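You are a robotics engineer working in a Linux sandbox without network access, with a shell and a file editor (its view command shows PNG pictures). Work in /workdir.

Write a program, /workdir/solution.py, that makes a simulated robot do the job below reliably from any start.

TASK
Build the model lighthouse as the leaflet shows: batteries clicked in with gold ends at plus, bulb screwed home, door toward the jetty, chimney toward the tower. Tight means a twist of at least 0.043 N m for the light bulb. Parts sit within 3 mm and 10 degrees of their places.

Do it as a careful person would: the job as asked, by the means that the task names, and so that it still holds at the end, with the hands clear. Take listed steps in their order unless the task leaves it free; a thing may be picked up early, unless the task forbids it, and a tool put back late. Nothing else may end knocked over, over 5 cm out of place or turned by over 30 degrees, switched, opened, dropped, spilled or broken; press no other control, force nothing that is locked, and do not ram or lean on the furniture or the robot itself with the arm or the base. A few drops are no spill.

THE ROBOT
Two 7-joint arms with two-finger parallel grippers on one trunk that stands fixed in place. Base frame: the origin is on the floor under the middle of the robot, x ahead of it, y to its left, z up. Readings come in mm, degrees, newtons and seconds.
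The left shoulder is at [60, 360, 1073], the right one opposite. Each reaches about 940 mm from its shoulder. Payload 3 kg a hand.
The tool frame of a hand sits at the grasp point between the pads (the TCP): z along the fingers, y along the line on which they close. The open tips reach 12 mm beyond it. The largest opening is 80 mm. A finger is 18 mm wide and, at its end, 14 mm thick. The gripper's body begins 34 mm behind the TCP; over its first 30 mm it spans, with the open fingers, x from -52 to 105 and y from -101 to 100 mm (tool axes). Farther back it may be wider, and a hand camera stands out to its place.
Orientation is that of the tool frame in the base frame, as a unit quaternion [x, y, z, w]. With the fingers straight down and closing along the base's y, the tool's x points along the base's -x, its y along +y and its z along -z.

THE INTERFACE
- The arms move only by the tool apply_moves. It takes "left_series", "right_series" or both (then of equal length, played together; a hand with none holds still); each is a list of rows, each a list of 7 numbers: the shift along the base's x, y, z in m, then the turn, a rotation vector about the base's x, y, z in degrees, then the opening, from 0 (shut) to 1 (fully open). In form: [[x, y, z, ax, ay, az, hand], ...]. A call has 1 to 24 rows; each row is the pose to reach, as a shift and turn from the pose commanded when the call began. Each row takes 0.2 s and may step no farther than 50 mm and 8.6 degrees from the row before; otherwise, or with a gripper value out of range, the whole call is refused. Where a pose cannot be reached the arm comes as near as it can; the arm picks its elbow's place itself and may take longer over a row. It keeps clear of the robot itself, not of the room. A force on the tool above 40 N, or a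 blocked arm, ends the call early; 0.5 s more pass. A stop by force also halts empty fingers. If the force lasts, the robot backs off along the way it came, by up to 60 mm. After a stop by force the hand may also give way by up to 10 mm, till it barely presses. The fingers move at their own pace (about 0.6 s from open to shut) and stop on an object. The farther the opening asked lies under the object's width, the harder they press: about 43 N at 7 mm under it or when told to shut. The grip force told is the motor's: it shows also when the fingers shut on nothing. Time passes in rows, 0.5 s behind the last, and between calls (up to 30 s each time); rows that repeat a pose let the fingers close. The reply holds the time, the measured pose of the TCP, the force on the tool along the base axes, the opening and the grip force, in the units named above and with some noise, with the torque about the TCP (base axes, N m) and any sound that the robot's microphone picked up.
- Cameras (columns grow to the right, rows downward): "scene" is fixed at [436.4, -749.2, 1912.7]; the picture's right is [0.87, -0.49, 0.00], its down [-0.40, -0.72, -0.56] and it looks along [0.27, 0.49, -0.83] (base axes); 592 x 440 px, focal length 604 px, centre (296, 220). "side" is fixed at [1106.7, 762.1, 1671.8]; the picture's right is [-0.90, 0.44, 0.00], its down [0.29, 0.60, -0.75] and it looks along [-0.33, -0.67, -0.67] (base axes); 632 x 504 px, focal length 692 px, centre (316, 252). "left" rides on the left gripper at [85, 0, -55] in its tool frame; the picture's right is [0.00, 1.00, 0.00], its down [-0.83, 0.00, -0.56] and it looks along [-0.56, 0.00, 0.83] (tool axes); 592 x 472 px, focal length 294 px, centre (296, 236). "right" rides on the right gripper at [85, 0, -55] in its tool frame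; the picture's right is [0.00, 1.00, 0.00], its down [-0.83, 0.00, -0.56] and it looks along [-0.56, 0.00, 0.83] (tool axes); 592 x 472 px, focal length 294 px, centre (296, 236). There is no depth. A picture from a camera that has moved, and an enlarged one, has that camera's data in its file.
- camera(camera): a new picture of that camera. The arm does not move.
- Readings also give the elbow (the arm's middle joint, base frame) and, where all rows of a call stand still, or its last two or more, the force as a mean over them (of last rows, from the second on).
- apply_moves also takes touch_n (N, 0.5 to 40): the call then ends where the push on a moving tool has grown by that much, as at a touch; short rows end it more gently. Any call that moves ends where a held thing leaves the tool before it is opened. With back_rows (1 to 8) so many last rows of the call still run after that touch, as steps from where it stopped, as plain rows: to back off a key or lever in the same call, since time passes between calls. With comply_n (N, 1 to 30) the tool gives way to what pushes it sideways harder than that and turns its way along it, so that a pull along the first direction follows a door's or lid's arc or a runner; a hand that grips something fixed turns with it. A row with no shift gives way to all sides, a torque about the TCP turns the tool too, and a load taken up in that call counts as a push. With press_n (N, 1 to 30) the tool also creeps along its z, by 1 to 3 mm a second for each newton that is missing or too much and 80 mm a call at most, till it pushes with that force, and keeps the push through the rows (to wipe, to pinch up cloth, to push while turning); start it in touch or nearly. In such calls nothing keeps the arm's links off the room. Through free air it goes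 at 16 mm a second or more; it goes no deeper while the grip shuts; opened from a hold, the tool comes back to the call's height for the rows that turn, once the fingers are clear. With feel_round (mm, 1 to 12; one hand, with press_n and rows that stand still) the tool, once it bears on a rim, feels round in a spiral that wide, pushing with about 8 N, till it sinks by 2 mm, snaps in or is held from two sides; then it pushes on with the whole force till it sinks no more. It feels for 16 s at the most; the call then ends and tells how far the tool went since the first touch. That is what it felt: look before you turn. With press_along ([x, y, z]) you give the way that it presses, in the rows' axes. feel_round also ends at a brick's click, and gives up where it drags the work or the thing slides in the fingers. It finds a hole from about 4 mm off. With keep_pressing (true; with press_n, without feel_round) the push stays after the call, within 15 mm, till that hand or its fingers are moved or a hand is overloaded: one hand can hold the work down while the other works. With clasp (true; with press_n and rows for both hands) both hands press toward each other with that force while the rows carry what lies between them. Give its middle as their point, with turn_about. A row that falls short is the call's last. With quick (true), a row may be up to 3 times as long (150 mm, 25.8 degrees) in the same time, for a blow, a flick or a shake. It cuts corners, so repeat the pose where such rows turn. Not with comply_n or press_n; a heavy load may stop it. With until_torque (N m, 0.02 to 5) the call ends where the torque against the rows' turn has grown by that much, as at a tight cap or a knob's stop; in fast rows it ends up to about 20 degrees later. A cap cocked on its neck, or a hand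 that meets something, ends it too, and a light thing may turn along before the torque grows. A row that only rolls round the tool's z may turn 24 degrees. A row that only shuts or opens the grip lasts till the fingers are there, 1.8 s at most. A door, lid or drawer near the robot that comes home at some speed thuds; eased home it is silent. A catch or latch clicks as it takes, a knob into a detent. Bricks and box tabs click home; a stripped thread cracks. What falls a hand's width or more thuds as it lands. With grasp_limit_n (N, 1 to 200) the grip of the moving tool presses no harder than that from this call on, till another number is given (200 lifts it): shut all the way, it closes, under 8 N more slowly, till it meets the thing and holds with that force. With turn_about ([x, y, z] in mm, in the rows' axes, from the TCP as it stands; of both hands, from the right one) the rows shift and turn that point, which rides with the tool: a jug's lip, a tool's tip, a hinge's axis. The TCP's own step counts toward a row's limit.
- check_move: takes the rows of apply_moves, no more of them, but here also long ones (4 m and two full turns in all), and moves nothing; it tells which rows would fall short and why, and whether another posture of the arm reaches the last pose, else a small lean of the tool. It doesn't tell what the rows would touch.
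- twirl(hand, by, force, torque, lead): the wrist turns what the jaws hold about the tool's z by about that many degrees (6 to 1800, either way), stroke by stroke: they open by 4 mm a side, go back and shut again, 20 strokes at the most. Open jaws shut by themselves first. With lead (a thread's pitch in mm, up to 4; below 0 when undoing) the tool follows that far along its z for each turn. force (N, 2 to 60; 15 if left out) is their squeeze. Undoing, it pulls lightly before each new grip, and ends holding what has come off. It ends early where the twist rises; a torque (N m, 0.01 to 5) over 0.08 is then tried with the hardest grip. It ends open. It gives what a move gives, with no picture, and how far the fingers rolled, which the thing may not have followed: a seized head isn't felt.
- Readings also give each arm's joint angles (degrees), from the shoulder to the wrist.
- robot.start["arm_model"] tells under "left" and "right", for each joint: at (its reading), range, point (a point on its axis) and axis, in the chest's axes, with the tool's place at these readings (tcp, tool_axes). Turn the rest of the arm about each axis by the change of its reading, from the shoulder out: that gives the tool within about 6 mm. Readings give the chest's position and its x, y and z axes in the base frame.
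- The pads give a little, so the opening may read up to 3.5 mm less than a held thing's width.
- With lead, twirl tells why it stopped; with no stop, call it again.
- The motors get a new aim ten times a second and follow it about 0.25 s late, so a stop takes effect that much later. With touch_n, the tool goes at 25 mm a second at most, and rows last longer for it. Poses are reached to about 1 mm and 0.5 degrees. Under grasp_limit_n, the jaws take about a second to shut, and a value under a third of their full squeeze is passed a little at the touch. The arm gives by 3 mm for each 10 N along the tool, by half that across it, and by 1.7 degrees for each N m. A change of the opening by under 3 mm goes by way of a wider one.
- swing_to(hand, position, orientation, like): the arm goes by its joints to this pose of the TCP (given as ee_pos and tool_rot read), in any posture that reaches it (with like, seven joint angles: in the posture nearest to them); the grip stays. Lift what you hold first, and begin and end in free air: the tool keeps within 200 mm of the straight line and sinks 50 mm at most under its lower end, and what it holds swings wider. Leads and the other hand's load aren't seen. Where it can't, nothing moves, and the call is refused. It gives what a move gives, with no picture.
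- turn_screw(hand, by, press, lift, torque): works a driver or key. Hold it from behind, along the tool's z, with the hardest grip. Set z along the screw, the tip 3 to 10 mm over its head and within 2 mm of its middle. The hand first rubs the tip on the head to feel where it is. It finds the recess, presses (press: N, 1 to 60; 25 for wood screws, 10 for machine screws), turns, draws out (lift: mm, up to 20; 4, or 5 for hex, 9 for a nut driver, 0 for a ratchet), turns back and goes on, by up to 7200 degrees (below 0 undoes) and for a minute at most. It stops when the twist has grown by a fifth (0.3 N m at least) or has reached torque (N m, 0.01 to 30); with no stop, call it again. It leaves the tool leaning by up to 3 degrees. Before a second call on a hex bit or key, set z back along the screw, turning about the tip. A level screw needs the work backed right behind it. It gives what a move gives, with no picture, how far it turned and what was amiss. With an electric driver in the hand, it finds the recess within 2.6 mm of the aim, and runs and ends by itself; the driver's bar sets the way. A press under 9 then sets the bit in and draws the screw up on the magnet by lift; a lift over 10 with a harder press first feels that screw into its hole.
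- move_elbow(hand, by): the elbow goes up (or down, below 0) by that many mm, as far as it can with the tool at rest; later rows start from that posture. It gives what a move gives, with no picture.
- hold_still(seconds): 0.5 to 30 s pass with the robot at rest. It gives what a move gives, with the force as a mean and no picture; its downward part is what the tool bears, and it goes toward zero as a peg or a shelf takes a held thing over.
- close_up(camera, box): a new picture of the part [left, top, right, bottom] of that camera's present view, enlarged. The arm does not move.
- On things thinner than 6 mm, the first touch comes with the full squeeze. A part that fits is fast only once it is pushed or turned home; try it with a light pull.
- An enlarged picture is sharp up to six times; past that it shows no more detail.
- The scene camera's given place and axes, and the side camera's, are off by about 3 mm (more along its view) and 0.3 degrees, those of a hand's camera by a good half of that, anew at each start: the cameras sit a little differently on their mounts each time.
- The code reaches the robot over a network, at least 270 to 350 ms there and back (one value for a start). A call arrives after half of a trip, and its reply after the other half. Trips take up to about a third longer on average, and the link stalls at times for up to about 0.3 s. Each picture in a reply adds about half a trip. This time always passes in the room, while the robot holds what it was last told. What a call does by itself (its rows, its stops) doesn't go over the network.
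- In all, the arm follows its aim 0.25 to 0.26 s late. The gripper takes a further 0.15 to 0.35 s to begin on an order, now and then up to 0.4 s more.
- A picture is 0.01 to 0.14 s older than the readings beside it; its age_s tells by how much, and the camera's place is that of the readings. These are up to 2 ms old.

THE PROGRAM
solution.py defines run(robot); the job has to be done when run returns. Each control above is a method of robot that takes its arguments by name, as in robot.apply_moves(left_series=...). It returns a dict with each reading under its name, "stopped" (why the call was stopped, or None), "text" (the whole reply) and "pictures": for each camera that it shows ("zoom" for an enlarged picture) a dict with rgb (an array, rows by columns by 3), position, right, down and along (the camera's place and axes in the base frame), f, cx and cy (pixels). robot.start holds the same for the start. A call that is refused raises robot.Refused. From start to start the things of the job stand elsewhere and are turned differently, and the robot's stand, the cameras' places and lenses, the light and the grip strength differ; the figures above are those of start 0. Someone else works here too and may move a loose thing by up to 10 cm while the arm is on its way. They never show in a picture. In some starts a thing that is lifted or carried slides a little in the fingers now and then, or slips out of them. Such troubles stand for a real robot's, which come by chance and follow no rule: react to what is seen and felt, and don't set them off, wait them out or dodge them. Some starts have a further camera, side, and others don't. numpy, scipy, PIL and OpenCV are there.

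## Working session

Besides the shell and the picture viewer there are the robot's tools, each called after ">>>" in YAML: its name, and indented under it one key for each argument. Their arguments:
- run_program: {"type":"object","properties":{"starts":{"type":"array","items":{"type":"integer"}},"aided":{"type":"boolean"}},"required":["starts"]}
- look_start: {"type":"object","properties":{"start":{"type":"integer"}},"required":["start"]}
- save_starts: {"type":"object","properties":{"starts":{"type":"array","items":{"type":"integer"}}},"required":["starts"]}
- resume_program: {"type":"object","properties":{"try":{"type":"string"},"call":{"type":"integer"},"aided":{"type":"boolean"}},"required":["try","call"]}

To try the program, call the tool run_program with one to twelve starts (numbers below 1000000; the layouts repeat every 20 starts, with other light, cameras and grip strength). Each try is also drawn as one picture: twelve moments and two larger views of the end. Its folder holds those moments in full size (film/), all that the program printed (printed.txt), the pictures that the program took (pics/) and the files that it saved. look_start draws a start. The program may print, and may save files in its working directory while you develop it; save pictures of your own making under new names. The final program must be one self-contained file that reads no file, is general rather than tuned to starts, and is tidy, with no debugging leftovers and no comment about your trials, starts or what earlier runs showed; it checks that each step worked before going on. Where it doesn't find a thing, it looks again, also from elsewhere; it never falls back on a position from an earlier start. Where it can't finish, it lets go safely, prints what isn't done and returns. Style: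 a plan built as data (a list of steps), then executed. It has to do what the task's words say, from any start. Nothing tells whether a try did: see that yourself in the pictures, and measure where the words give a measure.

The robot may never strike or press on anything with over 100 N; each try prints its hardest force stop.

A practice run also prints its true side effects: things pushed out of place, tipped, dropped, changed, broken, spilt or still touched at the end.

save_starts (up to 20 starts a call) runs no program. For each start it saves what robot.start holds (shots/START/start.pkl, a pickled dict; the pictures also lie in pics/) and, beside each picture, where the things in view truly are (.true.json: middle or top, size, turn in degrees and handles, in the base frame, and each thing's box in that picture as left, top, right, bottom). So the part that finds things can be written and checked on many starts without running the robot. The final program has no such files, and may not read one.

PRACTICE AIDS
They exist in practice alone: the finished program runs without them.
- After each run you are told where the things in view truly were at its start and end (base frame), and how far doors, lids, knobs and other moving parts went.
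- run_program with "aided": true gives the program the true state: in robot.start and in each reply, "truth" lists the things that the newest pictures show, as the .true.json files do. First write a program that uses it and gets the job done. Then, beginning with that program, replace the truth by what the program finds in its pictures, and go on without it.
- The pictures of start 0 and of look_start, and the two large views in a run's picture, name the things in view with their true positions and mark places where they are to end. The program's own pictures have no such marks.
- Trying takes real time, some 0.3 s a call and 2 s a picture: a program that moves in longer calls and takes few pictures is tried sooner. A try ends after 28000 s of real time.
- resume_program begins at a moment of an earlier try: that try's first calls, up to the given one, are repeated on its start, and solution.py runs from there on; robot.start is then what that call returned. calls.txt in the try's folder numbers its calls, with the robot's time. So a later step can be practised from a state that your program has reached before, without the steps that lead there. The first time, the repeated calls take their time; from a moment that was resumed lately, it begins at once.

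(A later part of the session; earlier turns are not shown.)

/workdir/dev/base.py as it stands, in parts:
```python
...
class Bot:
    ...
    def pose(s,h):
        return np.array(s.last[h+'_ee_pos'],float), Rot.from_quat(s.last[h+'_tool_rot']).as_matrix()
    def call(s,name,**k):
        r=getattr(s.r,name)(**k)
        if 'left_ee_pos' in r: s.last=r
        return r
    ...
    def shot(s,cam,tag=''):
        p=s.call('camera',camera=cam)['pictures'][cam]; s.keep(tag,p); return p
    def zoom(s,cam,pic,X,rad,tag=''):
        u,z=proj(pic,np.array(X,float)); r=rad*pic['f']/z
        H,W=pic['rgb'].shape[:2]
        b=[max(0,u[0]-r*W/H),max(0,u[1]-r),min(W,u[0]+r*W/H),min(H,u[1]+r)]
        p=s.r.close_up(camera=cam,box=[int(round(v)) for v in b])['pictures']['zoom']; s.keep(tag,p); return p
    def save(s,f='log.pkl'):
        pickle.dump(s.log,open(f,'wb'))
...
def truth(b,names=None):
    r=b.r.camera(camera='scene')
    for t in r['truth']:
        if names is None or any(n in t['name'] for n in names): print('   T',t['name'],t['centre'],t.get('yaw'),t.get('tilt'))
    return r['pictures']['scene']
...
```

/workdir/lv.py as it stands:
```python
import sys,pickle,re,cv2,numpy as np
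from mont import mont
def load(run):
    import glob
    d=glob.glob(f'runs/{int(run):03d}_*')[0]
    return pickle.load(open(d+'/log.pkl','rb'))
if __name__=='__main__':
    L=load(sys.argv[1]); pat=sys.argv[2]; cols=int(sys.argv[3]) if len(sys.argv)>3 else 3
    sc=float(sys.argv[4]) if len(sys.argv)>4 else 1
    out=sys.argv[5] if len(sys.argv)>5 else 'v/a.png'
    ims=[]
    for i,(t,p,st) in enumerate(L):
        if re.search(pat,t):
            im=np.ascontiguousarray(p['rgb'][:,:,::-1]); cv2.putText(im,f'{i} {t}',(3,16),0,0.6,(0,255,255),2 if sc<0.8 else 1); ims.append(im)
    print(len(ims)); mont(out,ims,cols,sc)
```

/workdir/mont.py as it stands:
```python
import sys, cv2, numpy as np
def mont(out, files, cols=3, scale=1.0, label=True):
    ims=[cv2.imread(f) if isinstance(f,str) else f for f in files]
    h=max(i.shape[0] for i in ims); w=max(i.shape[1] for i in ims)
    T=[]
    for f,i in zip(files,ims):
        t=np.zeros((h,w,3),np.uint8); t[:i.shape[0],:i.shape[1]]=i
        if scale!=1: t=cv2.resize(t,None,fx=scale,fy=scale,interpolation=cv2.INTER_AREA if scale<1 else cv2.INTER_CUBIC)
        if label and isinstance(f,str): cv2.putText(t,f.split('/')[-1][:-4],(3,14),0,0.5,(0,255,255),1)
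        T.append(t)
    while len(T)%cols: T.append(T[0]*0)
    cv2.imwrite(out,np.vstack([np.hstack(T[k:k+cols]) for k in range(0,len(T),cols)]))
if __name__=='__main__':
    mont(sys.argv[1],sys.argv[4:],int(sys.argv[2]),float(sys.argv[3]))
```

```bash
cd /workdir; cat dev/vis0.py; cat dev/m4.py; tail -20 runs/009_start12/calls.txt | cut -c1-200
```

```text
import numpy as np, cv2
from scipy.spatial import ConvexHull
from scipy.spatial.transform import Rotation as Rot
UP = np.array([0., 0., 1.])
def frame(at=(0,0,0), turn=(0,0,0)):
    T=np.eye(4); T[:3,:3]=Rot.from_rotvec(turn,degrees=True).as_matrix(); T[:3,3]=at; return T
def apply(T,p): return np.asarray(p)@T[:3,:3].T+T[:3,3]
inv=np.linalg.inv
def rect(a,b,z,x=0,y=0): return [(x+i*a/2,y+j*b/2,z) for i,j in((-1,-1),(1,-1),(1,1),(-1,1))]
def ring(d,z,x=0,y=0,n=32):
    t=np.arange(n)*2*np.pi/n
    return [(x+d/2*c,y+d/2*s,z) for c,s in zip(np.cos(t),np.sin(t))]
def block(a,b,z0,z1,x=0,y=0): return rect(a,b,z0,x,y)+rect(a,b,z1,x,y)
def lathe(*prof,x=0,y=0,n=32): return [p for d,z in prof for p in ring(d,z,x,y,n)]
class Shape:
    def __init__(self,solids,marks=(),clear=False,step=1.5):
        self.solids=[np.array(s,float) for s in solids]
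        self.planes=[]; edges=[]
        for pts in self.solids:
            hull=ConvexHull(pts)
            if not clear: self.planes.append(np.unique(hull.equations.round(5),axis=0))
            for i,(tri,nb) in enumerate(zip(hull.simplices,hull.neighbors)):
                for k,j in enumerate(nb):
                    n,m=hull.equations[[i,j],:3]
                    if i<j and n@m<0.9999: edges.append((*pts[np.delete(tri,k)],n,m,n@m<0.85))
        for loop,n in marks:
            loop=np.array(loop,float)
            edges+=[(a,b,n,n,True) for a,b in zip(loop,np.roll(loop,-1,0)[:len(loop)-(len(loop)==2)])]
        rows=[]
        for a,b,n,m,sharp in edges:
            length=np.linalg.norm(b-a); k=max(1,round(length/step))
            rows+=[np.r_[a+(b-a)*(i+.5)/k,(b-a)/length,n,m,sharp] for i in range(k)]
        self.rows=np.array(rows)
    def hides(self,eye,pts,margin=0.05):
        hid=np.zeros(len(pts),bool)
        for pl in self.planes:
            a=pts@pl[:,:3].T+pl[:,3]+margin; b=eye@pl[:,:3].T+pl[:,3]+margin
            with np.errstate(divide='ignore',invalid='ignore'):
                t=a/(a-b)
            lo=np.where(a>0,np.where(b>0,2,t),0).max(1); hi=np.where((b>0)&(a<=0),t,1).min(1)
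            hid|=lo<hi
        return hid
    def edges(self,eye):
        r=self.rows; to=eye-r[:,:3]
        f,g=(to*r[:,6:9]).sum(1)>0,(to*r[:,9:12]).sum(1)>0
        r=r[(f!=g)|(f&g&(r[:,12]>0))]
        r=r[~self.hides(eye,r[:,:3])]
        return r[:,:3],r[:,3:6]
class View:
    def __init__(self,pic,fix=np.eye(4)):
        T=np.eye(4); T[:3,:3]=Rot.from_matrix(np.array([pic['right'],pic['down'],pic['along']]).T).as_matrix(); T[:3,3]=pic['position']
        self.given=T; self.pose=T@fix; self.f=pic['f']; self.c=np.array([pic['cx'],pic['cy']])-0.5
        self.rgb=pic['rgb']; self.im=cv2.GaussianBlur(pic['rgb'].astype(np.float32),(0,0),0.8)
    def pix(self,q): return self.c+self.f*q[...,:2]/q[...,2:]
    def project(self,p): return self.pix(apply(inv(self.pose),p))
    def ray(self,u): return self.pose[:3,:3]@np.r_[(np.array(u)-self.c)/self.f,1]
    def on(self,u,val,axis=2):
        d=self.ray(u); e=self.pose[:3,3]; return e+d*(val-e[axis])/d[axis]
    def match(self,shape,T,reach):
        """T part->camera"""
        p,t=shape.edges(inv(T)[:3,3]); q=apply(T,p); u=self.pix(q)
        d=self.pix(apply(T,p+0.01*t))-u; d/=np.linalg.norm(d,axis=1,keepdims=True)+1e-9
        n=np.c_[-d[:,1],d[:,0]]; h,w=self.im.shape[:2]
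        ok=(u>3).all(1)&(u<[w-4,h-4]).all(1)&(q[:,2]>10)
        p,u,n,d,q=p[ok],u[ok],n[ok],d[ok],q[ok]
        if len(p)<3: return None
        mm=np.median(q[:,2])/self.f; R=int(max(3,reach/mm))+1
        s=np.arange(-R,R+1)
        prof=0
        for k in(-1.5,0,1.5):
            xy=(u+k*d)[:,None]+s[:,None]*n[:,None]
            prof=prof+cv2.remap(self.im,xy.astype(np.float32),None,cv2.INTER_LINEAR,borderMode=cv2.BORDER_REPLICATE)/3
        g=np.linalg.norm(prof[:,2:]-prof[:,:-2],axis=2); lum=prof[:,1:-1].mean(2)+40
        peak=(g[:,1:-1]>=g[:,2:])&(g[:,1:-1]>g[:,:-2])
        sc=np.sqrt(g/lum)[:,1:-1]*peak*np.exp(-(s[2:-2]/R)**2)
        j=sc.argmax(1)+1; i=np.arange(len(j)); a,b,c=g[i,j-1],g[i,j],g[i,j+1]
        off=s[j+1]+np.clip(0.5*(a-c)/np.minimum(a-2*b+c,-1e-6),-.5,.5)
        wt=np.clip(b/lum[i,j]/0.2,0,1)*(sc.max(1)>0)
        return p,u+off[:,None]*n,n,wt,q[:,2]/self.f
def fit(items,x,prior,reaches=(3,2,1,.6,.4)):
    """items: (view, shape, fn(x)->part->camera)"""
    x=np.array(x,float); x0=x.copy(); prior=np.array(prior,float)
    for reach in reaches:
        M=[(v,fn,m) for v,s,fn in items if (m:=v.match(s,fn(x),reach))]
        res=lambda x:np.concatenate([((v.pix(apply(fn(x),p))-u)*n).sum(1)*mm for v,fn,(p,u,n,w,mm) in M])
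        W=np.concatenate([m[3] for _,_,m in M]); r=res(x)
        J=np.array([(res(x+0.01*e)-r)/0.01 for e in np.eye(len(x))]).T; dx=0*x
        for c in (1,.6,.4,.3,.3):
            w=W/(1+((r+J@dx)/(c*reach))**2)**2
            dx=-np.linalg.solve(J.T@(J*w[:,None])+np.diag(1/prior**2),J.T@(w*r)+(x-x0)/prior**2)
        x+=dx; r=r+J@dx
    return x,np.mean(W*(abs(r)<0.3))
def overlay(v,shape,T,im=None):
    im=np.ascontiguousarray(v.rgb[:,:,::-1]) if im is None else im
    C=inv(v.pose)@T; p,_=shape.edges(inv(C)[:3,3])
    for u in v.pix(apply(C,p)): cv2.circle(im,tuple(np.round(u*16).astype(int).tolist()),14,(255,0,255),-1,cv2.LINE_AA,4)
    return im
import sys; sys.path[:0]=['/workdir','/workdir/dev']
from m3 import *
ims=[]
bat=lambda d,l0,l1,band,cap:Shape([[(z,x,y+7.6) for x,y,z in lathe((d-1,l0),(d,l0+.6),(d,l1-.6),(d-1,l1))],[(z,x,y+7.6) for x,y,z in lathe((5,l1-3),(5,cap),n=12)]],[([(band,d/2*np.cos(a),7.6+d/2*np.sin(a)),(band,d/2*np.cos(a+np.pi/12),7.6+d/2*np.sin(a+np.pi/12))],(0,np.cos(a),np.sin(a))) for a in np.arange(24)*np.pi/12])
ims+=tune(bat,dict(d=14.2,l0=-25,l1=24,band=9,cap=25),at(690,130),['G_bat','H_bat'])[1:]
bulb=lambda d0,z0,d1,z1,d2,z2,d3,z3,d4:Shape([lathe((d0,z0),(d1,z1),(d2,z2),(d3,z3),(d4,33),n=16)])
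ims+=tune(bulb,dict(d0=12,z0=14,d1=16,z1=17,d2=17,z2=27,d3=13,z3=31,d4=6),at(695,-415),['A_bulb','B_bulb','F_bulb'],span=1.5)[1:]
dome=lambda z0,z1,d2,z2,k0,k1,kz,k2:Shape([lathe((42,z0),(42,z1),(d2,z2)),lathe((k0,z2),(k1,kz),(k2,37),n=16)])
ims+=tune(dome,dict(z0=6,z1=15,d2=7,z2=29,k0=6,k1=8,kz=32,k2=3),at(765,-392),['A_dome','B_dome','F_dome'],span=1.5)[1:2]
gal=lambda di:Shape([lathe((54,0),(54,15))],[(ring(di,15),UP)])
tune(gal,dict(di=44),at(850,8),['G_gallery'])
roof=lambda z0,z1,a,b,z2,px,pw,pz,pt:Shape([block(76,58,z0,z1)+rect(a,b,z2),block(pw,pw,z2,pz,px)+rect(pt,pt,40,px)])
ims+=tune(roof,dict(z0=6,z1=15,a=60,b=16,z2=30,px=-18,pw=5.4,pz=37,pt=2),at(755,-292),['A_roof','B_roof','F_roof'])[2:]
chim=lambda h,d0,d1:Shape([block(14,14,0,h),lathe((d0,h),(d1,26),n=20)])
tune(chim,dict(h=20,d0=8,d1=7),at(687,-355),['A_chimney','B_chimney','F_chimney'])
lan=lambda do,di,db:Shape([lathe((1.2,0),(1.2,34),x=db/2*np.cos(a),y=db/2*np.sin(a),n=8) for a in np.radians(np.arange(6)*60+30)],[(ring(do,34),UP),(ring(di,34),UP),(ring(do,0),UP)],clear=True)
ims+=tune(lan,dict(do=38,di=32,db=37),at(840,-390),['A_lantern','F_lantern'])[:1]
cot=lambda a,b,d0,d1,dz,w0,w1,w2,w3,z0,z1:Shape([block(70,56,0,32)],[(rect(a,b,32),UP)]+[([(x0,-28,u),(x1,-28,u),(x1,-28,v),(x0,-28,v)],(0,-1,0)) for x0,x1,u,v in((d0,d1,1,dz),(w0,w1,z0,z1),(w2,w3,z0,z1))])
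tune(cot,dict(a=62,b=48,d0=14,d1=26,dz=23,w0=-9,w1=3,w2=-27,w3=-15,z0=14,z1=23),at(845,-290),['A_cottage','F_cottage'])
jet=lambda h,x0,dx:Shape([block(74,24,0,h)],[([(x0+dx*k,-12,h),(x0+dx*k,12,h)],UP) for k in range(-5,6)])
ims+=tune(jet,dict(h=13,x0=0,dx=6.17),at(683,-280),['A_jetty','B_jetty','F_jetty'],fixed=('dx','x0'))[2:]
def cross(x,y,z): 
    q=[(4.5,1.2),(1.2,1.2),(1.2,4.5)]
    return [(x+a*np.cos(t)-b*np.sin(t),y+a*np.sin(t)+b*np.cos(t),z) for t in np.arange(4)*np.pi/2 for a,b in q]
def hold(hx,hy,a,b,z0,z1,wt,w0,w1,w2,bay,px,mx,cz,cl,ci,co):
    sol=[block(a,b,z0,z1,hx,hy)]
    for s in(-1,1):
        sol.append([(hx+s*x,hy+y*b/2,z) for y in(-1,1) for x,z in((a/2,z1),(w0,z1),(w1,wt),(w2,wt))])
        for c in(-1,1): sol.append(block(cl,co-ci,z1,cz,hx,hy+s*bay+c*(ci+co)/2))
    return Shape(sol,[m for s in(-1,1) for m in((cross(hx+px,hy+s*bay,z1),UP),(rect(9,2.4,z1,hx-mx,hy+s*bay),UP))],step=1)
ims+=tune(hold,dict(hx=42,hy=20.3,a=59,b=43,z0=24,z1=27,wt=38.5,w0=26,w1=28,w2=29.3,bay=12,px=18,mx=18,cz=33.4,cl=8,ci=8,co=10.3),at(740,-120),['C_holder','E_holder','D_holder','Z1','Z14'])[:2]
peg=lambda y,x0,x1,z0,z1,z2,d,dt:Shape([lathe((d,z0),(d,z1),(dt,z2),x=x,y=y,n=16) for x in(x0,x1)],step=.7)
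tune(peg,dict(y=-48.6,x0=10,x1=60,z0=9,z1=16,z2=19.6,d=5,dt=2),at(740,-120),['C_pegs','E_pegs','Z2'])
post=lambda x,y,d,z0,z1,dt,di:Shape([lathe((d,24),(d,z1),(dt,154),x=x,y=y)],[(ring(di,154,x,y),UP)],step=1)
ims+=tune(post,dict(x=-52,y=20,d=14,z0=142,z1=151,dt=12,di=10.4),at(740,-120),['E_top','Z3'],fixed=('z0',))[1:]
mont('v/a.png',ims,4,0.75)
T=at(850,8)
for z in(753,754,755): print('gallery floor',z,[loc(T,V['G_gallery'].on(u,z)) for u in((124,210),(280,351),(219,237),(334,245))])
T=at(695,-415)
print('block',[loc(T,tri(('A_bulb',a),('B_bulb',(b[0],b[1]-472)))) for a,b in(((168,101),(137,599)),((445,101),(428,600)),((497,403),(497,749)),((481,95),(444,494)))])
T=at(690,130)
print('cradle',[loc(T,tri(('G_bat',(a[0]-592,a[1]-472)),('H_bat',(b[0]-1184,b[1]-472)))) for a,b in(((736,588),(1330,620)),((1023,588),(1624,620)))])
264 377.2 s apply_moves
265 378.6 s apply_moves
266 378.9 s camera
267 379.4 s close_up
268 381.3 s apply_moves
269 382.7 s apply_moves
270 384.1 s apply_moves
271 385.5 s apply_moves
272 386.9 s apply_moves
273 388.7 s apply_moves
274 389.0 s camera
275 389.5 s close_up
276 391.4 s apply_moves
277 392.8 s apply_moves
278 393.1 s camera
279 393.6 s close_up
280 394.7 s apply_moves
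281 398.3 s apply_moves
282 401.2 s apply_moves
283 401.5 s camera
```

>>> resume_program:
  try: "009_start12"
  call: 254
  aided: true

```text
start 12: the program ran to its end; ended at 441 s after 62 calls; force stops 0; side effects: lh bulb is still touched; picture: runs/010_start12/film.png
truly, at the start (base frame, mm): cottage middle [845.0, -290.0, 764.0], turned -90.0 degrees; cottage roof middle [755.0, -292.0, 768.0], turned -90.0 degrees; chimney middle [687.0, -355.0, 761.0], turned -90.0 degrees; jetty middle [683.0, -280.0, 754.0], turned -90.0 degrees; widest tower drum middle [850.0, 95.0, 760.0], turned -90.0 degrees; wide tower drum middle [760.0, 30.0, 760.0], turned -90.0 degrees; middling tower drum middle [825.0, 170.0, 760.0], turned -90.0 degrees; narrow tower drum middle [760.0, 108.0, 760.0], turned -90.0 degrees; narrowest tower drum middle [747.0, 175.0, 760.0], turned -90.0 degrees; gallery middle [850.0, 8.0, 755.0], turned -90.0 degrees; lantern middle [840.0, -390.0, 765.0], turned -90.0 degrees; lantern dome middle [765.0, -392.0, 766.0], turned -90.0 degrees; battery middle [690.0, 130.0, 756.0], turned -90.0 degrees; battery middle [690.0, 40.0, 756.0], turned -90.0 degrees; light bulb middle [695.0, -415.0, 766.0], turned -90.0 degrees; orange t-shirt middle [717.0, 315.0, 765.0]
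truly, at the end (base frame, mm): cottage middle [760.0, -162.0, 788.0], turned -90.0 degrees; cottage roof middle [760.0, -162.0, 818.0], turned -90.0 degrees; chimney middle [760.0, -144.0, 841.0], turned -90.0 degrees; jetty middle [691.0, -155.0, 763.0], turned -90.0 degrees; widest tower drum middle [761.0, -68.0, 784.0], turned -103.0 degrees; wide tower drum middle [760.0, -69.0, 808.0], turned -96.0 degrees; middling tower drum middle [761.0, -68.0, 832.0], turned -107.0 degrees; narrow tower drum middle [760.0, -69.0, 856.0], turned -102.0 degrees; narrowest tower drum middle [761.0, -68.0, 880.0], turned -106.0 degrees; gallery middle [760.0, -68.0, 899.0], turned -93.0 degrees; lantern middle [840.0, -390.0, 765.0], turned -90.0 degrees; lantern dome middle [765.0, -392.0, 766.0], turned -90.0 degrees; battery middle [691.0, 130.0, 756.0], turned -90.0 degrees; light bulb middle [761.0, -68.0, 914.0], turned -71.0 degrees; model island middle [741.0, -120.0, 825.0], turned -90.0 degrees; lighthouse board middle [766.0, -120.0, 750.0], turned -90.0 degrees
[0.1, -1.0, -0.9] w 18.1 q4 92
mv [774.1 108.9 804.1] e [-0.3  0.6 -0.7] F [-0.1, 0.2, -0.2] w 18.1 q4 95
   T gallery [763.0, 88.0, 755.0] -82.0 0
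--- pick gallery
mv [760.  90. 940.] e [-0.3  3.  -0.1] F [0.6, -0.1, -0.4] w 72.3 q4 94
mv [760.   90.  789.5] e [0.4 0.8 0. ] F [0.7, 0.4, -0.1] w 72.3 q4 90
mv [759.72  89.44 789.5 ] e [0.08 0.76 0.5 ] F [0.0, 0.0, -0.1] w 72.3 q4 90
mv [759.72  89.44 764.5 ] e [-0.32 -0.14 -0.7 ] F [1.0, -0.8, -0.4] w 72.3 q4 88
mv [759.72  89.44 764.5 ] e [ 0.08  0.06 -0.5 ] F [-0.7, -0.1, -0.8] w 53.5 q4 88
mv [760.   90.  784.5] e [-0.9  0.4 -0.5] F [0.1, 1.0, -0.4] w 53.5 q4 90
mv [760.  90. 940.] e [ 1.2  2.1 -0.6] F [0.7, -0.5, 0.2] w 53.5 q4 94
--- put gallery
mv [760. -68. 940.] e [-0.9 -1.   1.7] F [-0.2, 1.1, -0.6] w 53.5 q4 70
mv [760.  -68.  924.5] e [-0.4  1.1  0.9] F [-0.1, -0.1, -0.3] w 53.5 q4 70
mv [760.28 -68.77 924.5 ] e [0.12 0.77 0.8 ] F [-0.2, -0.1, 0.1] w 53.5 q4 70
mv [760.28 -68.77 905.5 ] e [ 0.42  0.87 10.6 ] F [0.6, 0.3, 0.5] w 53.6 q4 70 stopped in row 7 (left hand): TOUCH
   above seat [0.7 0.1 7.6]
mv [760.7 -67.9 916.1] e [-0.1  0.   0.4] F [0.4, 0.0, 0.6] w 67.7 q4 70
mv [760.7 -67.9 946.1] e [-0.7  0.  -0.1] F [1.2, -0.6, -0.5] w 67.7 q4 70
mv [760. -68. 970.] e [0.4 0.3 0.8] F [-1.1, 0.3, 0.5] w 67.7 q4 69
mv [ 600.  200. 1050.] e [-2.1  0.1  0.1] F [0.8, -0.7, -0.6] w 67.7 q4 118
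mv [ 450.  400. 1050.] e [-0.9  1.3  1.7] F [0.6, -1.0, -0.5] w 67.7 q4 148
   T gallery [760.0, -67.0, 899.0] -93.0 0
--- pick bulb
mv [ 695.  -415.  1051.1] e [ 0.2  1.4 -1.6] F [-0.4, -0.3, 0.3] w 43.6 q4 100
mv [ 695. -415.  803.] e [-0.4 -0.1 -1.2] F [0.8, 0.4, 0.6] w 36.0 q4 107
mv [ 695. -415.  778.] e [0.2 0.8 0.4] F [0.4, -0.4, 0.5] w 36.0 q4 106
mv [ 695. -415.  778.] e [ 0.2  0.7 -0.1] F [-0.5, -0.5, 0.2] w 17.0 q4 106
mv [ 695. -415.  798.] e [-0.4  0.4  0.4] F [-0.5, -0.2, 0.1] w 17.0 q4 106
mv [ 695. -415.  970.] e [ 0.6 -0.1 -0.7] F [-0.5, -0.3, -0.6] w 17.0 q4 105
mv [760. -68. 970.] e [0.3 0.3 1.8] F [-0.1, 0.2, -0.6] w 17.0 q4 65
mv [760. -68. 935.] e [-0.7 -0.1  0.5] F [0.4, -0.2, -0.4] w 17.0 q4 68
mv [760.49 -67.93 935.  ] e [-0.49  0.63  0.7 ] F [-0.2, -0.5, 0.1] w 17.0 q4 67
mv [760.49 -68.42 935.  ] e [0.51 0.72 0.7 ] F [0.1, -0.3, -0.4] w 17.0 q4 67
mv [759.79 -68.63 935.  ] e [0.41 0.13 0.2 ] F [-0.7, -0.9, -0.3] w 17.0 q4 68
mv [759.79 -68.63 915.  ] e [ 0.71  0.33 10.6 ] F [-1.2, -0.5, 1.6] w 17.0 q4 68 stopped in row 7 (right hand): TOUCH
   T light bulb [761.0, -68.0, 914.0] -71.0 0
```

```bash
cd /workdir; head -24 runs/010_start12/printed.txt; python lv.py 010_start12 '_held$|_in$|_after$' 4 0.7
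```

```text
--- pick rim
mv [863.93  27.17 946.1 ] e [-0.13  1.63  1.8 ] F [-0.3, 0.4, -0.2] w 28.0 q4 61
mv [863.93  27.17 796.5 ] e [0.47 2.43 2.9 ] F [-0.5, 0.1, -0.3] w 18.8 q4 52
mv [863.6   25.48 796.5 ] e [1.4  1.42 1.7 ] F [-0.2, -0.2, 0.7] w 18.8 q4 50
mv [862.85  25.67 796.5 ] e [1.35 1.73 1.9 ] F [0.3, 0.4, -0.2] w 18.8 q4 51
mv [862.85  25.67 771.5 ] e [1.75 0.93 1.5 ] F [-0.1, -0.1, 0.3] w 18.8 q4 46
mv [862.85  25.67 771.5 ] e [1.85 1.23 2.2 ] F [-0.3, 0.9, 0.9] w 4.3 q4 46
mv [863.93  27.17 791.5 ] e [1.57 2.13 1.9 ] F [0.5, 0.3, -0.3] w 4.1 q4 50
mv [863.93  27.17 850.  ] e [0.67 0.43 0.7 ] F [0.8, -0.4, 0.1] w 4.1 q4 57
--- put rim
mv [773.93 109.17 850.  ] e [-0.13  0.03  0.7 ] F [0.2, -0.1, -0.7] w 4.1 q4 98
mv [773.93 109.17 789.5 ] e [1.87 1.83 2.2 ] F [0.2, -0.4, 0.4] w 4.1 q4 93
mv [772.62 107.9  789.5 ] e [2.28 1.6  2.1 ] F [0.7, 0.4, -0.2] w 4.1 q4 94
mv [771.94 107.67 789.5 ] e [1.46 1.43 2.1 ] F [-0.5, -0.8, 1.2] w 4.1 q4 94
mv [771.94 107.67 768.5 ] e [2.16 1.23 5.6 ] F [-0.6, -0.1, 0.1] w 4.2 q4 92 stopped in row 7 (left hand): TOUCH
   above seat [ 0.17 -0.27  2.6 ]
mv [774.1 108.9 774.1] e [-0.1  0.1 -0.1] F [0.1, -1.0, -0.9] w 18.1 q4 92
mv [774.1 108.9 804.1] e [-0.3  0.6 -0.7] F [-0.1, 0.2, -0.2] w 18.1 q4 95
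   T gallery [763.0, 88.0, 755.0] -82.0 0
--- pick gallery
mv [760.  90. 940.] e [-0.3  3.  -0.1] F [0.6, -0.1, -0.4] w 72.3 q4 94
mv [760.   90.  789.5] e [0.4 0.8 0. ] F [0.7, 0.4, -0.1] w 72.3 q4 90
mv [759.72  89.44 789.5 ] e [0.08 0.76 0.5 ] F [0.0, 0.0, -0.1] w 72.3 q4 90
mv [759.72  89.44 764.5 ] e [-0.32 -0.14 -0.7 ] F [1.0, -0.8, -0.4] w 72.3 q4 88Traceback (most recent call last):
  File "/workdir/lv.py", line 8, in <module>
    L=load(sys.argv[1]); pat=sys.argv[2]; cols=int(sys.argv[3]) if len(sys.argv)>3 else 3
  File "/workdir/lv.py", line 5, in load
    d=glob.glob(f'runs/{int(run):03d}_*')[0]
                        ~~~^^^^^
ValueError: invalid literal for int() with base 10: '010_start12'
```

View /workdir/v/a.png

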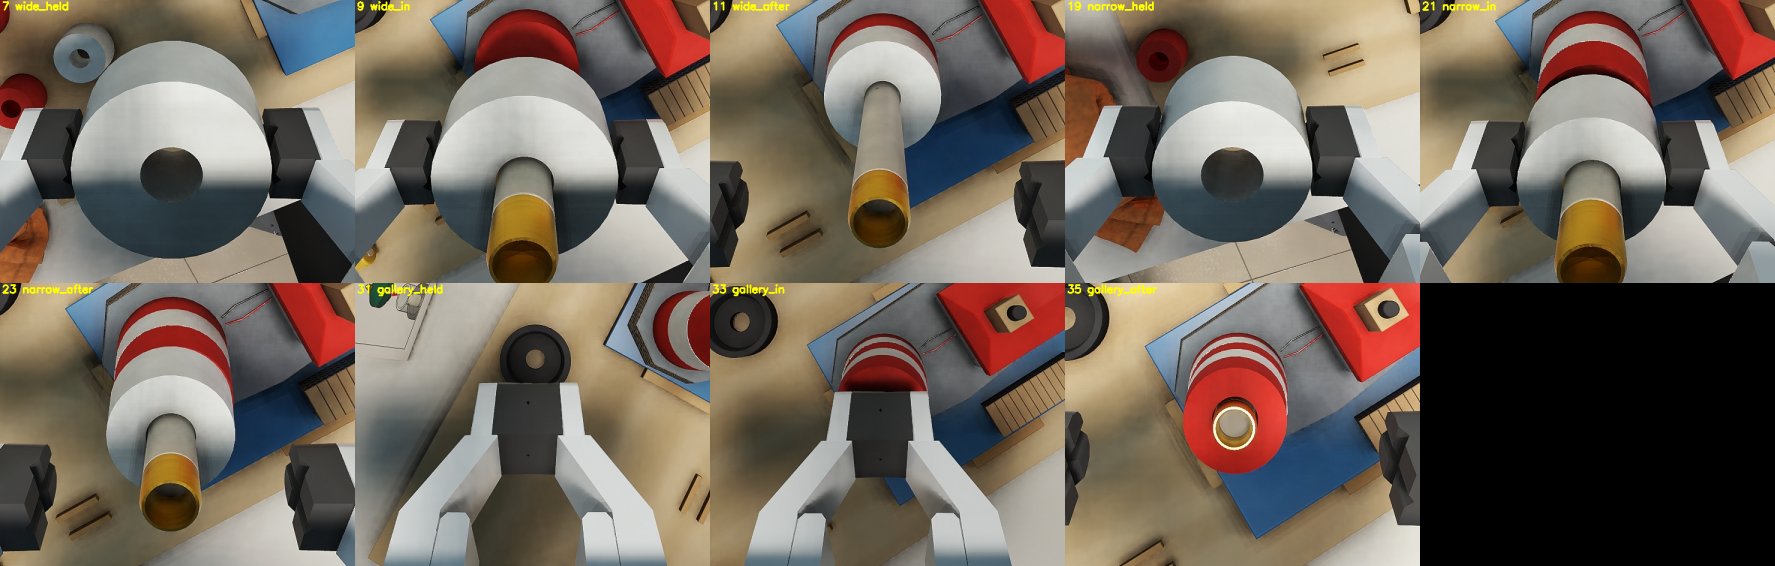

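```bash
cd /workdir; python lv.py 10 '_held$|_in$|_after$' 4 0.7; cat lv.py mont.py; cat runs/010_start12/calls.txt | tail -5
```

```text
8
import sys,pickle,re,cv2,numpy as np
from mont import mont
def load(run):
    import glob
    d=glob.glob(f'runs/{int(run):03d}_*')[0]
    return pickle.load(open(d+'/log.pkl','rb'))
if __name__=='__main__':
    L=load(sys.argv[1]); pat=sys.argv[2]; cols=int(sys.argv[3]) if len(sys.argv)>3 else 3
    sc=float(sys.argv[4]) if len(sys.argv)>4 else 1
    out=sys.argv[5] if len(sys.argv)>5 else 'v/a.png'
    ims=[]
    for i,(t,p,st) in enumerate(L):
        if re.search(pat,t):
            im=np.ascontiguousarray(p['rgb'][:,:,::-1]); cv2.putText(im,f'{i} {t}',(3,16),0,0.6,(0,255,255),2 if sc<0.8 else 1); ims.append(im)
    print(len(ims)); mont(out,ims,cols,sc)
import sys, cv2, numpy as np
def mont(out, files, cols=3, scale=1.0, label=True):
    ims=[cv2.imread(f) if isinstance(f,str) else f for f in files]
    h=max(i.shape[0] for i in ims); w=max(i.shape[1] for i in ims)
    T=[]
    for f,i in zip(files,ims):
        t=np.zeros((h,w,3),np.uint8); t[:i.shape[0],:i.shape[1]]=i
        if scale!=1: t=cv2.resize(t,None,fx=scale,fy=scale,interpolation=cv2.INTER_AREA if scale<1 else cv2.INTER_CUBIC)
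        if label and isinstance(f,str): cv2.putText(t,f.split('/')[-1][:-4],(3,14),0,0.5,(0,255,255),1)
        T.append(t)
    while len(T)%cols: T.append(T[0]*0)
    cv2.imwrite(out,np.vstack([np.hstack(T[k:k+cols]) for k in range(0,len(T),cols)]))
if __name__=='__main__':
    mont(sys.argv[1],sys.argv[4:],int(sys.argv[2]),float(sys.argv[3]))
312 437.0 s apply_moves
313 439.0 s apply_moves
314 439.3 s camera
315 439.8 s camera
316 440.2 s close_up
```

View /workdir/v/a.png

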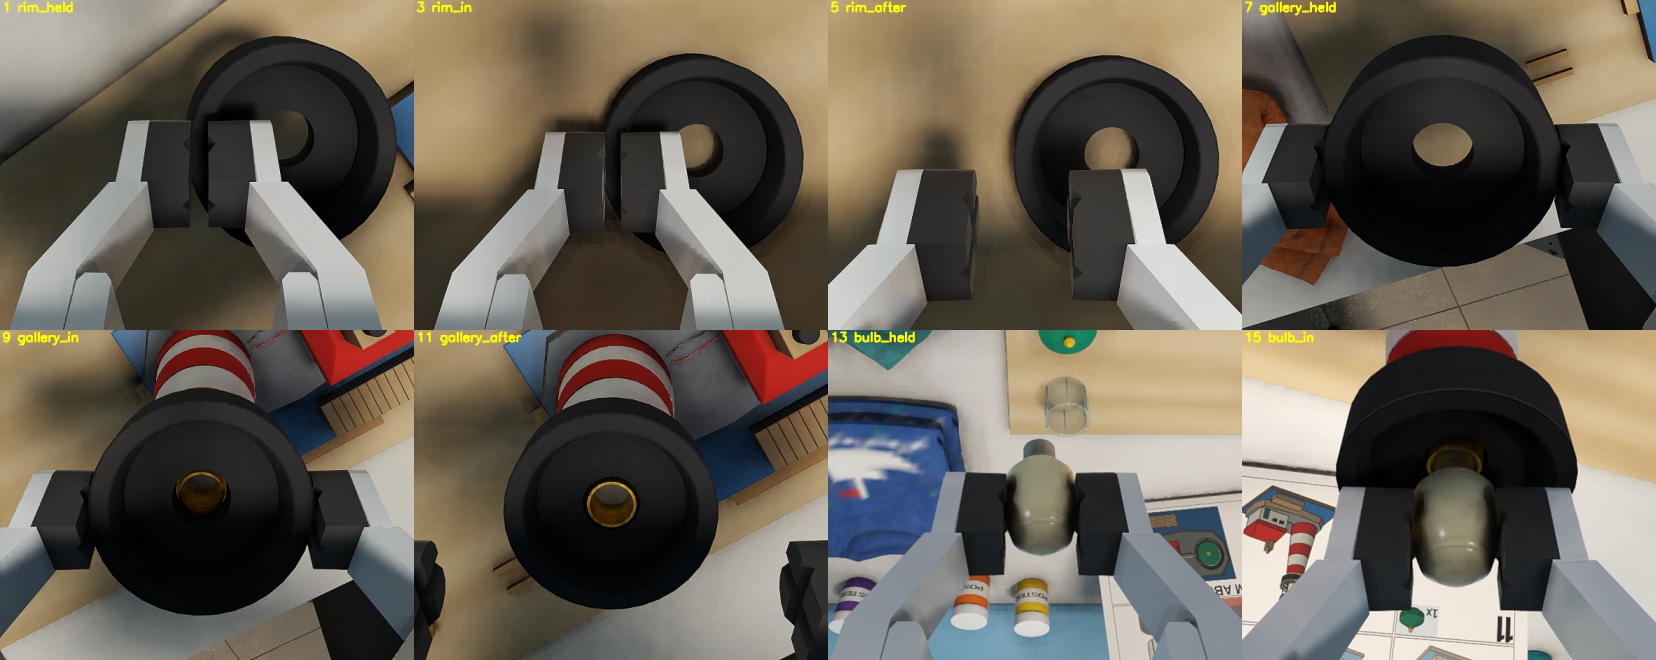

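```bash
cd /workdir; cat > dev/e8.py <<'E'
def run(robot):
    b=Bot(robot); h='right'; post=[760,-68]
    b.open={'left':1,'right':0}
    try:
        for i in range(3):
            r=b.call('twirl',hand=h,by=1080,force=10,torque=0.06,lead=1.8)
            print(r['text'])
            print([k for k in r])
            b.cmd[h]=b.pose(h)
            truth(b,['bulb'])
            pic=b.shot(h,'f'); b.zoom(h,pic,b.pose(h)[0]+[0,0,-12],35,'bulb_in')
            if r['stopped']: break
    finally: b.save()
E
cat dev/base.py dev/e8.py > solution.py
```

```text
(no output)
```

>>> resume_program:
  try: "010_start12"
  call: 313
  aided: true

```text
start 12: the program ran to its end; ended at 529 s after 8 calls; force stops 0; side effects: none; picture: runs/011_start12/film.png
truly, at the start (base frame, mm): cottage middle [845.0, -290.0, 764.0], turned -90.0 degrees; cottage roof middle [755.0, -292.0, 768.0], turned -90.0 degrees; chimney middle [687.0, -355.0, 761.0], turned -90.0 degrees; jetty middle [683.0, -280.0, 754.0], turned -90.0 degrees; widest tower drum middle [850.0, 95.0, 760.0], turned -90.0 degrees; wide tower drum middle [760.0, 30.0, 760.0], turned -90.0 degrees; middling tower drum middle [825.0, 170.0, 760.0], turned -90.0 degrees; narrow tower drum middle [760.0, 108.0, 760.0], turned -90.0 degrees; narrowest tower drum middle [747.0, 175.0, 760.0], turned -90.0 degrees; gallery middle [850.0, 8.0, 755.0], turned -90.0 degrees; lantern middle [840.0, -390.0, 765.0], turned -90.0 degrees; lantern dome middle [765.0, -392.0, 766.0], turned -90.0 degrees; battery middle [690.0, 130.0, 756.0], turned -90.0 degrees; battery middle [690.0, 40.0, 756.0], turned -90.0 degrees; light bulb middle [695.0, -415.0, 766.0], turned -90.0 degrees; orange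 t-shirt middle [717.0, 315.0, 765.0]
truly, at the end (base frame, mm): cottage middle [760.0, -161.0, 788.0], turned -90.0 degrees; cottage roof middle [761.0, -162.0, 818.0], turned -90.0 degrees; chimney middle [760.0, -143.0, 841.0], turned -90.0 degrees; jetty middle [692.0, -155.0, 763.0], turned -90.0 degrees; widest tower drum middle [761.0, -67.0, 784.0], turned -103.0 degrees; wide tower drum middle [760.0, -68.0, 808.0], turned -96.0 degrees; middling tower drum middle [761.0, -68.0, 832.0], turned -106.0 degrees; narrow tower drum middle [760.0, -68.0, 856.0], turned -101.0 degrees; narrowest tower drum middle [761.0, -68.0, 880.0], turned -106.0 degrees; gallery middle [855.0, -15.0, 755.0], turned -98.0 degrees; lantern middle [840.0, -390.0, 765.0], turned -90.0 degrees; lantern dome middle [765.0, -392.0, 766.0], turned -90.0 degrees; battery middle [691.0, 130.0, 756.0], turned -90.0 degrees; light bulb middle [761.0, -68.0, 909.0], turned -65.0 degrees; model island middle [741.0, -120.0, 825.0], turned -90.0 degrees; lighthouse board middle [766.0, -120.0, 750.0], turned -90.0 degrees
ft_gripper_force: 0.1
left_joint angles: [-12.6, -26.6, 6.5, 148.4, 3.7, 57.9, -98.6]
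left_elbow: [-7.1, 337.6, 1391.2]
right_ee_pos: [759.8, -67.8, 924.6]
right_tool_rot: [0.647, 0.762, 0.005, 0.002]
right_contact_force: [0.2, -0.8, 0.0]
right_mean force: [0.12, 0.07, -0.06]
right_ft_torque: [0.03, 0.02, 0.0]
right_gripper_width: 28.0
right_gripper_force: 0.0
right_joint angles: [29.9, 47.6, -11.0, 69.2, 9.1, 63.3, 99.1]
right_elbow: [319.1, -230.4, 1227.7]
chest position: [-0.0, -0.0, 1073.1]
chest axes: [[1.0, 0.0, 0.0], [0.0, 1.0, 0.0], [0.0, 0.0, 1.0]]
fingers rolled: 1000.0
strokes: 7
['stopped', 'text', 'time_s', 'left_ee_pos', 'left_tool_rot', 'left_contact_force', 'left_mean force', 'left_ft_torque', 'left_gripper_width', 'left_gripper_force', 'left_joint angles', 'left_elbow', 'right_ee_pos', 'right_tool_rot', 'right_contact_force', 'right_mean force', 'right_ft_torque', 'right_gripper_width', 'right_gripper_force', 'right_joint angles', 'right_elbow', 'chest position', 'chest axes', 'fingers rolled', 'strokes', 'truth', 'pictures']
   T light bulb [760.0, -68.0, 909.0] 9.0 0
time_s: 527.9
left_ee_pos: [449.2, 398.5, 1052.2]
left_tool_rot: [0.706, 0.708, 0.0, 0.003]
left_contact_force: [0.0, -0.3, 0.1]
left_mean force: [-0.04, 0.08, -0.1]
left_ft_torque: [-0.01, -0.02, -0.04]
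left_gripper_width: 68.3
left_gripper_force: 0.0
left_joint angles: [-12.6, -26.6, 6.5, 148.5, 3.7, 57.9, -98.5]
left_elbow: [-7.1, 337.6, 1391.2]
right_ee_pos: [760.2, -67.9, 924.1]
right_tool_rot: [-0.215, 0.977, 0.001, 0.005]
right_contact_force: [-0.1, -0.6, 0.7]
right_mean force: [-0.12, -0.06, 0.02]
right_ft_torque: [0.01, 0.0, -0.01]
right_gripper_width: 28.0
right_gripper_force: 0.0
right_joint angles: [18.4, 47.4, 6.4, 69.2, -5.2, 63.0, 0.3]
right_elbow: [332.0, -258.7, 1226.4]
chest position: [-0.0, -0.0, 1073.1]
chest axes: [[1.0, 0.0, 0.0], [0.0, 1.0, 0.0], [0.0, 0.0, 1.0]]
fingers rolled: 64.0
strokes: 3
stopped: the twist at the wrist rose to the torque asked for
['stopped', 'text', 'time_s', 'left_ee_pos', 'left_tool_rot', 'left_contact_force', 'left_mean force', 'left_ft_torque', 'left_gripper_width', 'left_gripper_force', 'left_joint angles', 'left_elbow', 'right_ee_pos', 'right_tool_rot', 'right_contact_force', 'right_mean force', 'right_ft_torque', 'right_gripper_width', 'right_gripper_force', 'right_joint angles', 'right_elbow', 'chest position', 'chest axes', 'fingers rolled', 'strokes', 'truth', 'pictures']
   T light bulb [761.0, -68.0, 909.0] -65.0 0
```

View /workdir/runs/011_start12/film.png

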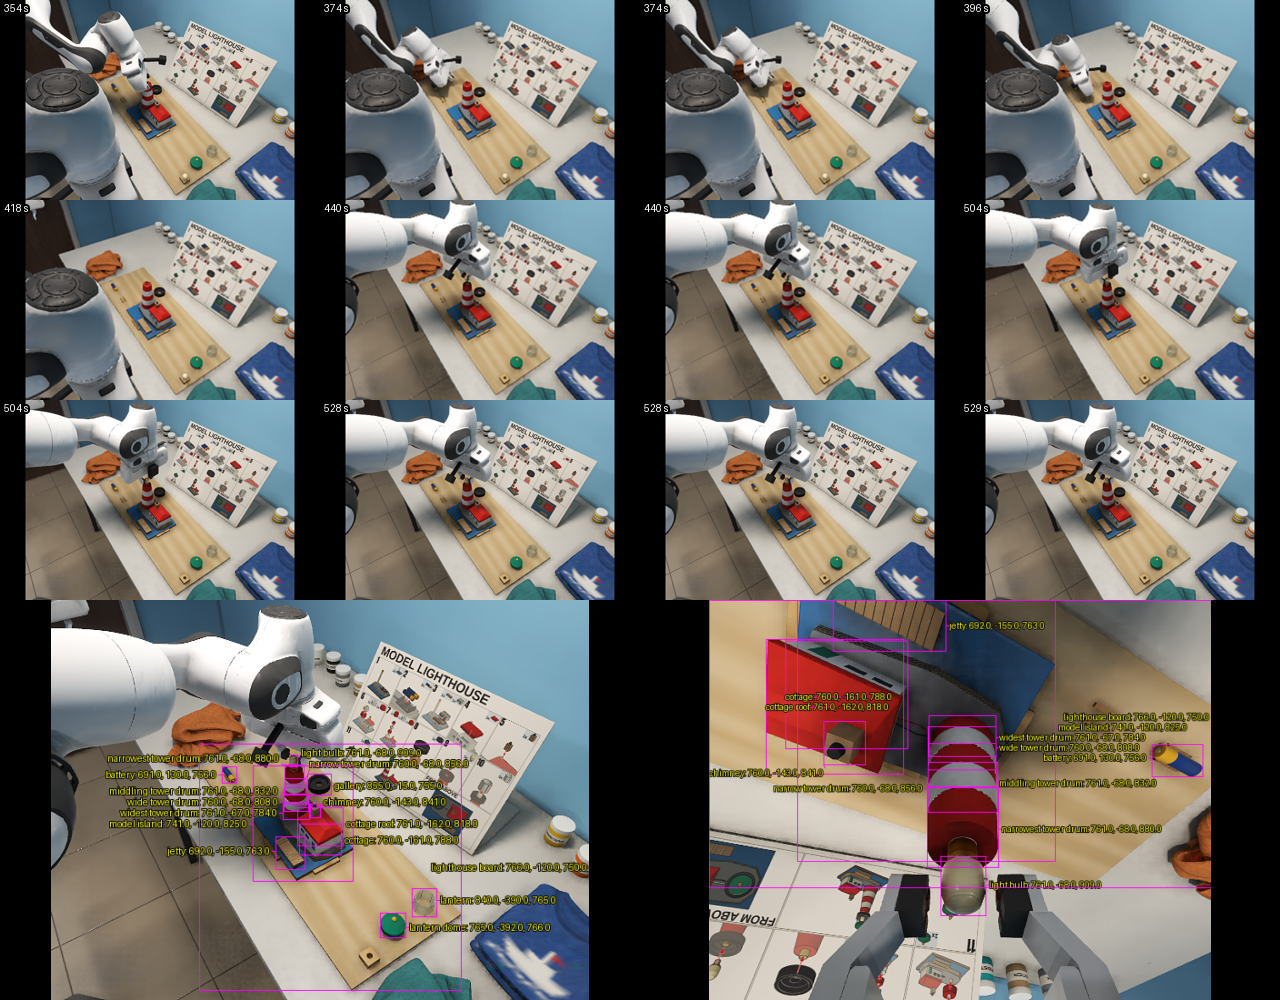

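```bash
cd /workdir; python lv.py 11 '.' 4 0.7; head -30 runs/011_start12/printed.txt; sed -n 250,262p runs/011_start12/calls.txt;  sed -n 250,262p runs/010_start12/calls.txt; tail -10 runs/011_start12/calls.txt
```

```text
4
time_s: 503.7
left_ee_pos: [449.2, 398.5, 1052.2]
left_tool_rot: [0.706, 0.708, 0.0, 0.003]
left_contact_force: [0.0, 0.6, 0.2]
left_mean force: [0.17, -0.03, -0.02]
left_ft_torque: [-0.01, 0.02, -0.01]
left_gripper_width: 68.3
left_gripper_force: 0.1
left_joint angles: [-12.6, -26.6, 6.5, 148.4, 3.7, 57.9, -98.6]
left_elbow: [-7.1, 337.6, 1391.2]
right_ee_pos: [759.8, -67.8, 924.6]
right_tool_rot: [0.647, 0.762, 0.005, 0.002]
right_contact_force: [0.2, -0.8, 0.0]
right_mean force: [0.12, 0.07, -0.06]
right_ft_torque: [0.03, 0.02, 0.0]
right_gripper_width: 28.0
right_gripper_force: 0.0
right_joint angles: [29.9, 47.6, -11.0, 69.2, 9.1, 63.3, 99.1]
right_elbow: [319.1, -230.4, 1227.7]
chest position: [-0.0, -0.0, 1073.1]
chest axes: [[1.0, 0.0, 0.0], [0.0, 1.0, 0.0], [0.0, 0.0, 1.0]]
fingers rolled: 1000.0
strokes: 7
['stopped', 'text', 'time_s', 'left_ee_pos', 'left_tool_rot', 'left_contact_force', 'left_mean force', 'left_ft_torque', 'left_gripper_width', 'left_gripper_force', 'left_joint angles', 'left_elbow', 'right_ee_pos', 'right_tool_rot', 'right_contact_force', 'right_mean force', 'right_ft_torque', 'right_gripper_width', 'right_gripper_force', 'right_joint angles', 'right_elbow', 'chest position', 'chest axes', 'fingers rolled', 'strokes', 'truth', 'pictures']
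   T light bulb [760.0, -68.0, 909.0] 9.0 0
time_s: 527.9
left_ee_pos: [449.2, 398.5, 1052.2]
left_tool_rot: [0.706, 0.708, 0.0, 0.003]
left_contact_force: [0.0, -0.3, 0.1]
left_mean force: [-0.04, 0.08, -0.1]
250 352.2 s apply_moves
251 353.6 s apply_moves
252 353.9 s camera
253 354.4 s close_up
254 355.7 s apply_moves
255 357.4 s apply_moves
256 359.4 s apply_moves
257 360.6 s apply_moves
258 362.0 s apply_moves
259 363.8 s apply_moves
260 366.6 s apply_moves
261 368.0 s apply_moves
262 369.6 s apply_moves
250 352.2 s apply_moves
251 353.6 s apply_moves
252 353.9 s camera
253 354.4 s close_up
254 355.7 s apply_moves
255 357.4 s apply_moves
256 359.4 s apply_moves
257 360.8 s apply_moves
258 362.2 s apply_moves
259 364.1 s apply_moves
260 366.8 s apply_moves
261 368.2 s apply_moves
262 369.4 s apply_moves
312 440.1 s apply_moves
313 441.8 s apply_moves
314 503.7 s twirl
315 504.0 s camera
316 504.5 s camera
317 504.9 s close_up
318 527.9 s twirl
319 528.2 s camera
320 528.6 s camera
321 529.1 s close_up
```

View /workdir/v/a.png

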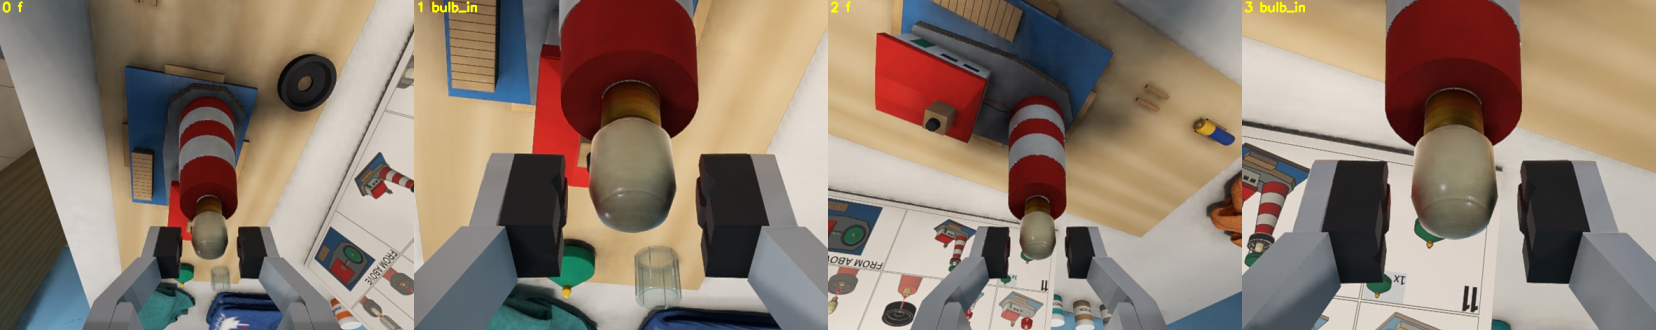

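```bash
cd /workdir; ls runs/011_start12 runs/011_start12/film runs/010_start12/film; python - <<'E'
import cv2,glob
from mont import mont
fs=sorted(glob.glob('runs/011_start12/film/*'))[:4]+sorted(glob.glob('runs/010_start12/film/*'))[:4]
print(fs)
ims=[cv2.imread(f) for f in fs]
print(ims[0].shape)
mont('v/a.png',[i[60:300,120:400] for i in ims],4,1.5)
E
```

```text
runs/010_start12/film:
00_187s.png
01_210s.png
02_221s.png
03_247s.png
04_275s.png
05_307s.png
06_324s.png
07_360s.png
08_384s.png
09_415s.png
10_437s.png
11_441s.png

runs/011_start12:
calls.txt
film
film.png
log.pkl
pics
printed.txt
solution.py

runs/011_start12/film:
00_354s.png
01_374s.png
02_374s.png
03_396s.png
04_418s.png
05_440s.png
06_440s.png
07_504s.png
08_504s.png
09_528s.png
10_528s.png
11_529s.png
['runs/011_start12/film/00_354s.png', 'runs/011_start12/film/01_374s.png', 'runs/011_start12/film/02_374s.png', 'runs/011_start12/film/03_396s.png', 'runs/010_start12/film/00_187s.png', 'runs/010_start12/film/01_210s.png', 'runs/010_start12/film/02_221s.png', 'runs/010_start12/film/03_247s.png']
(400, 640, 3)
```

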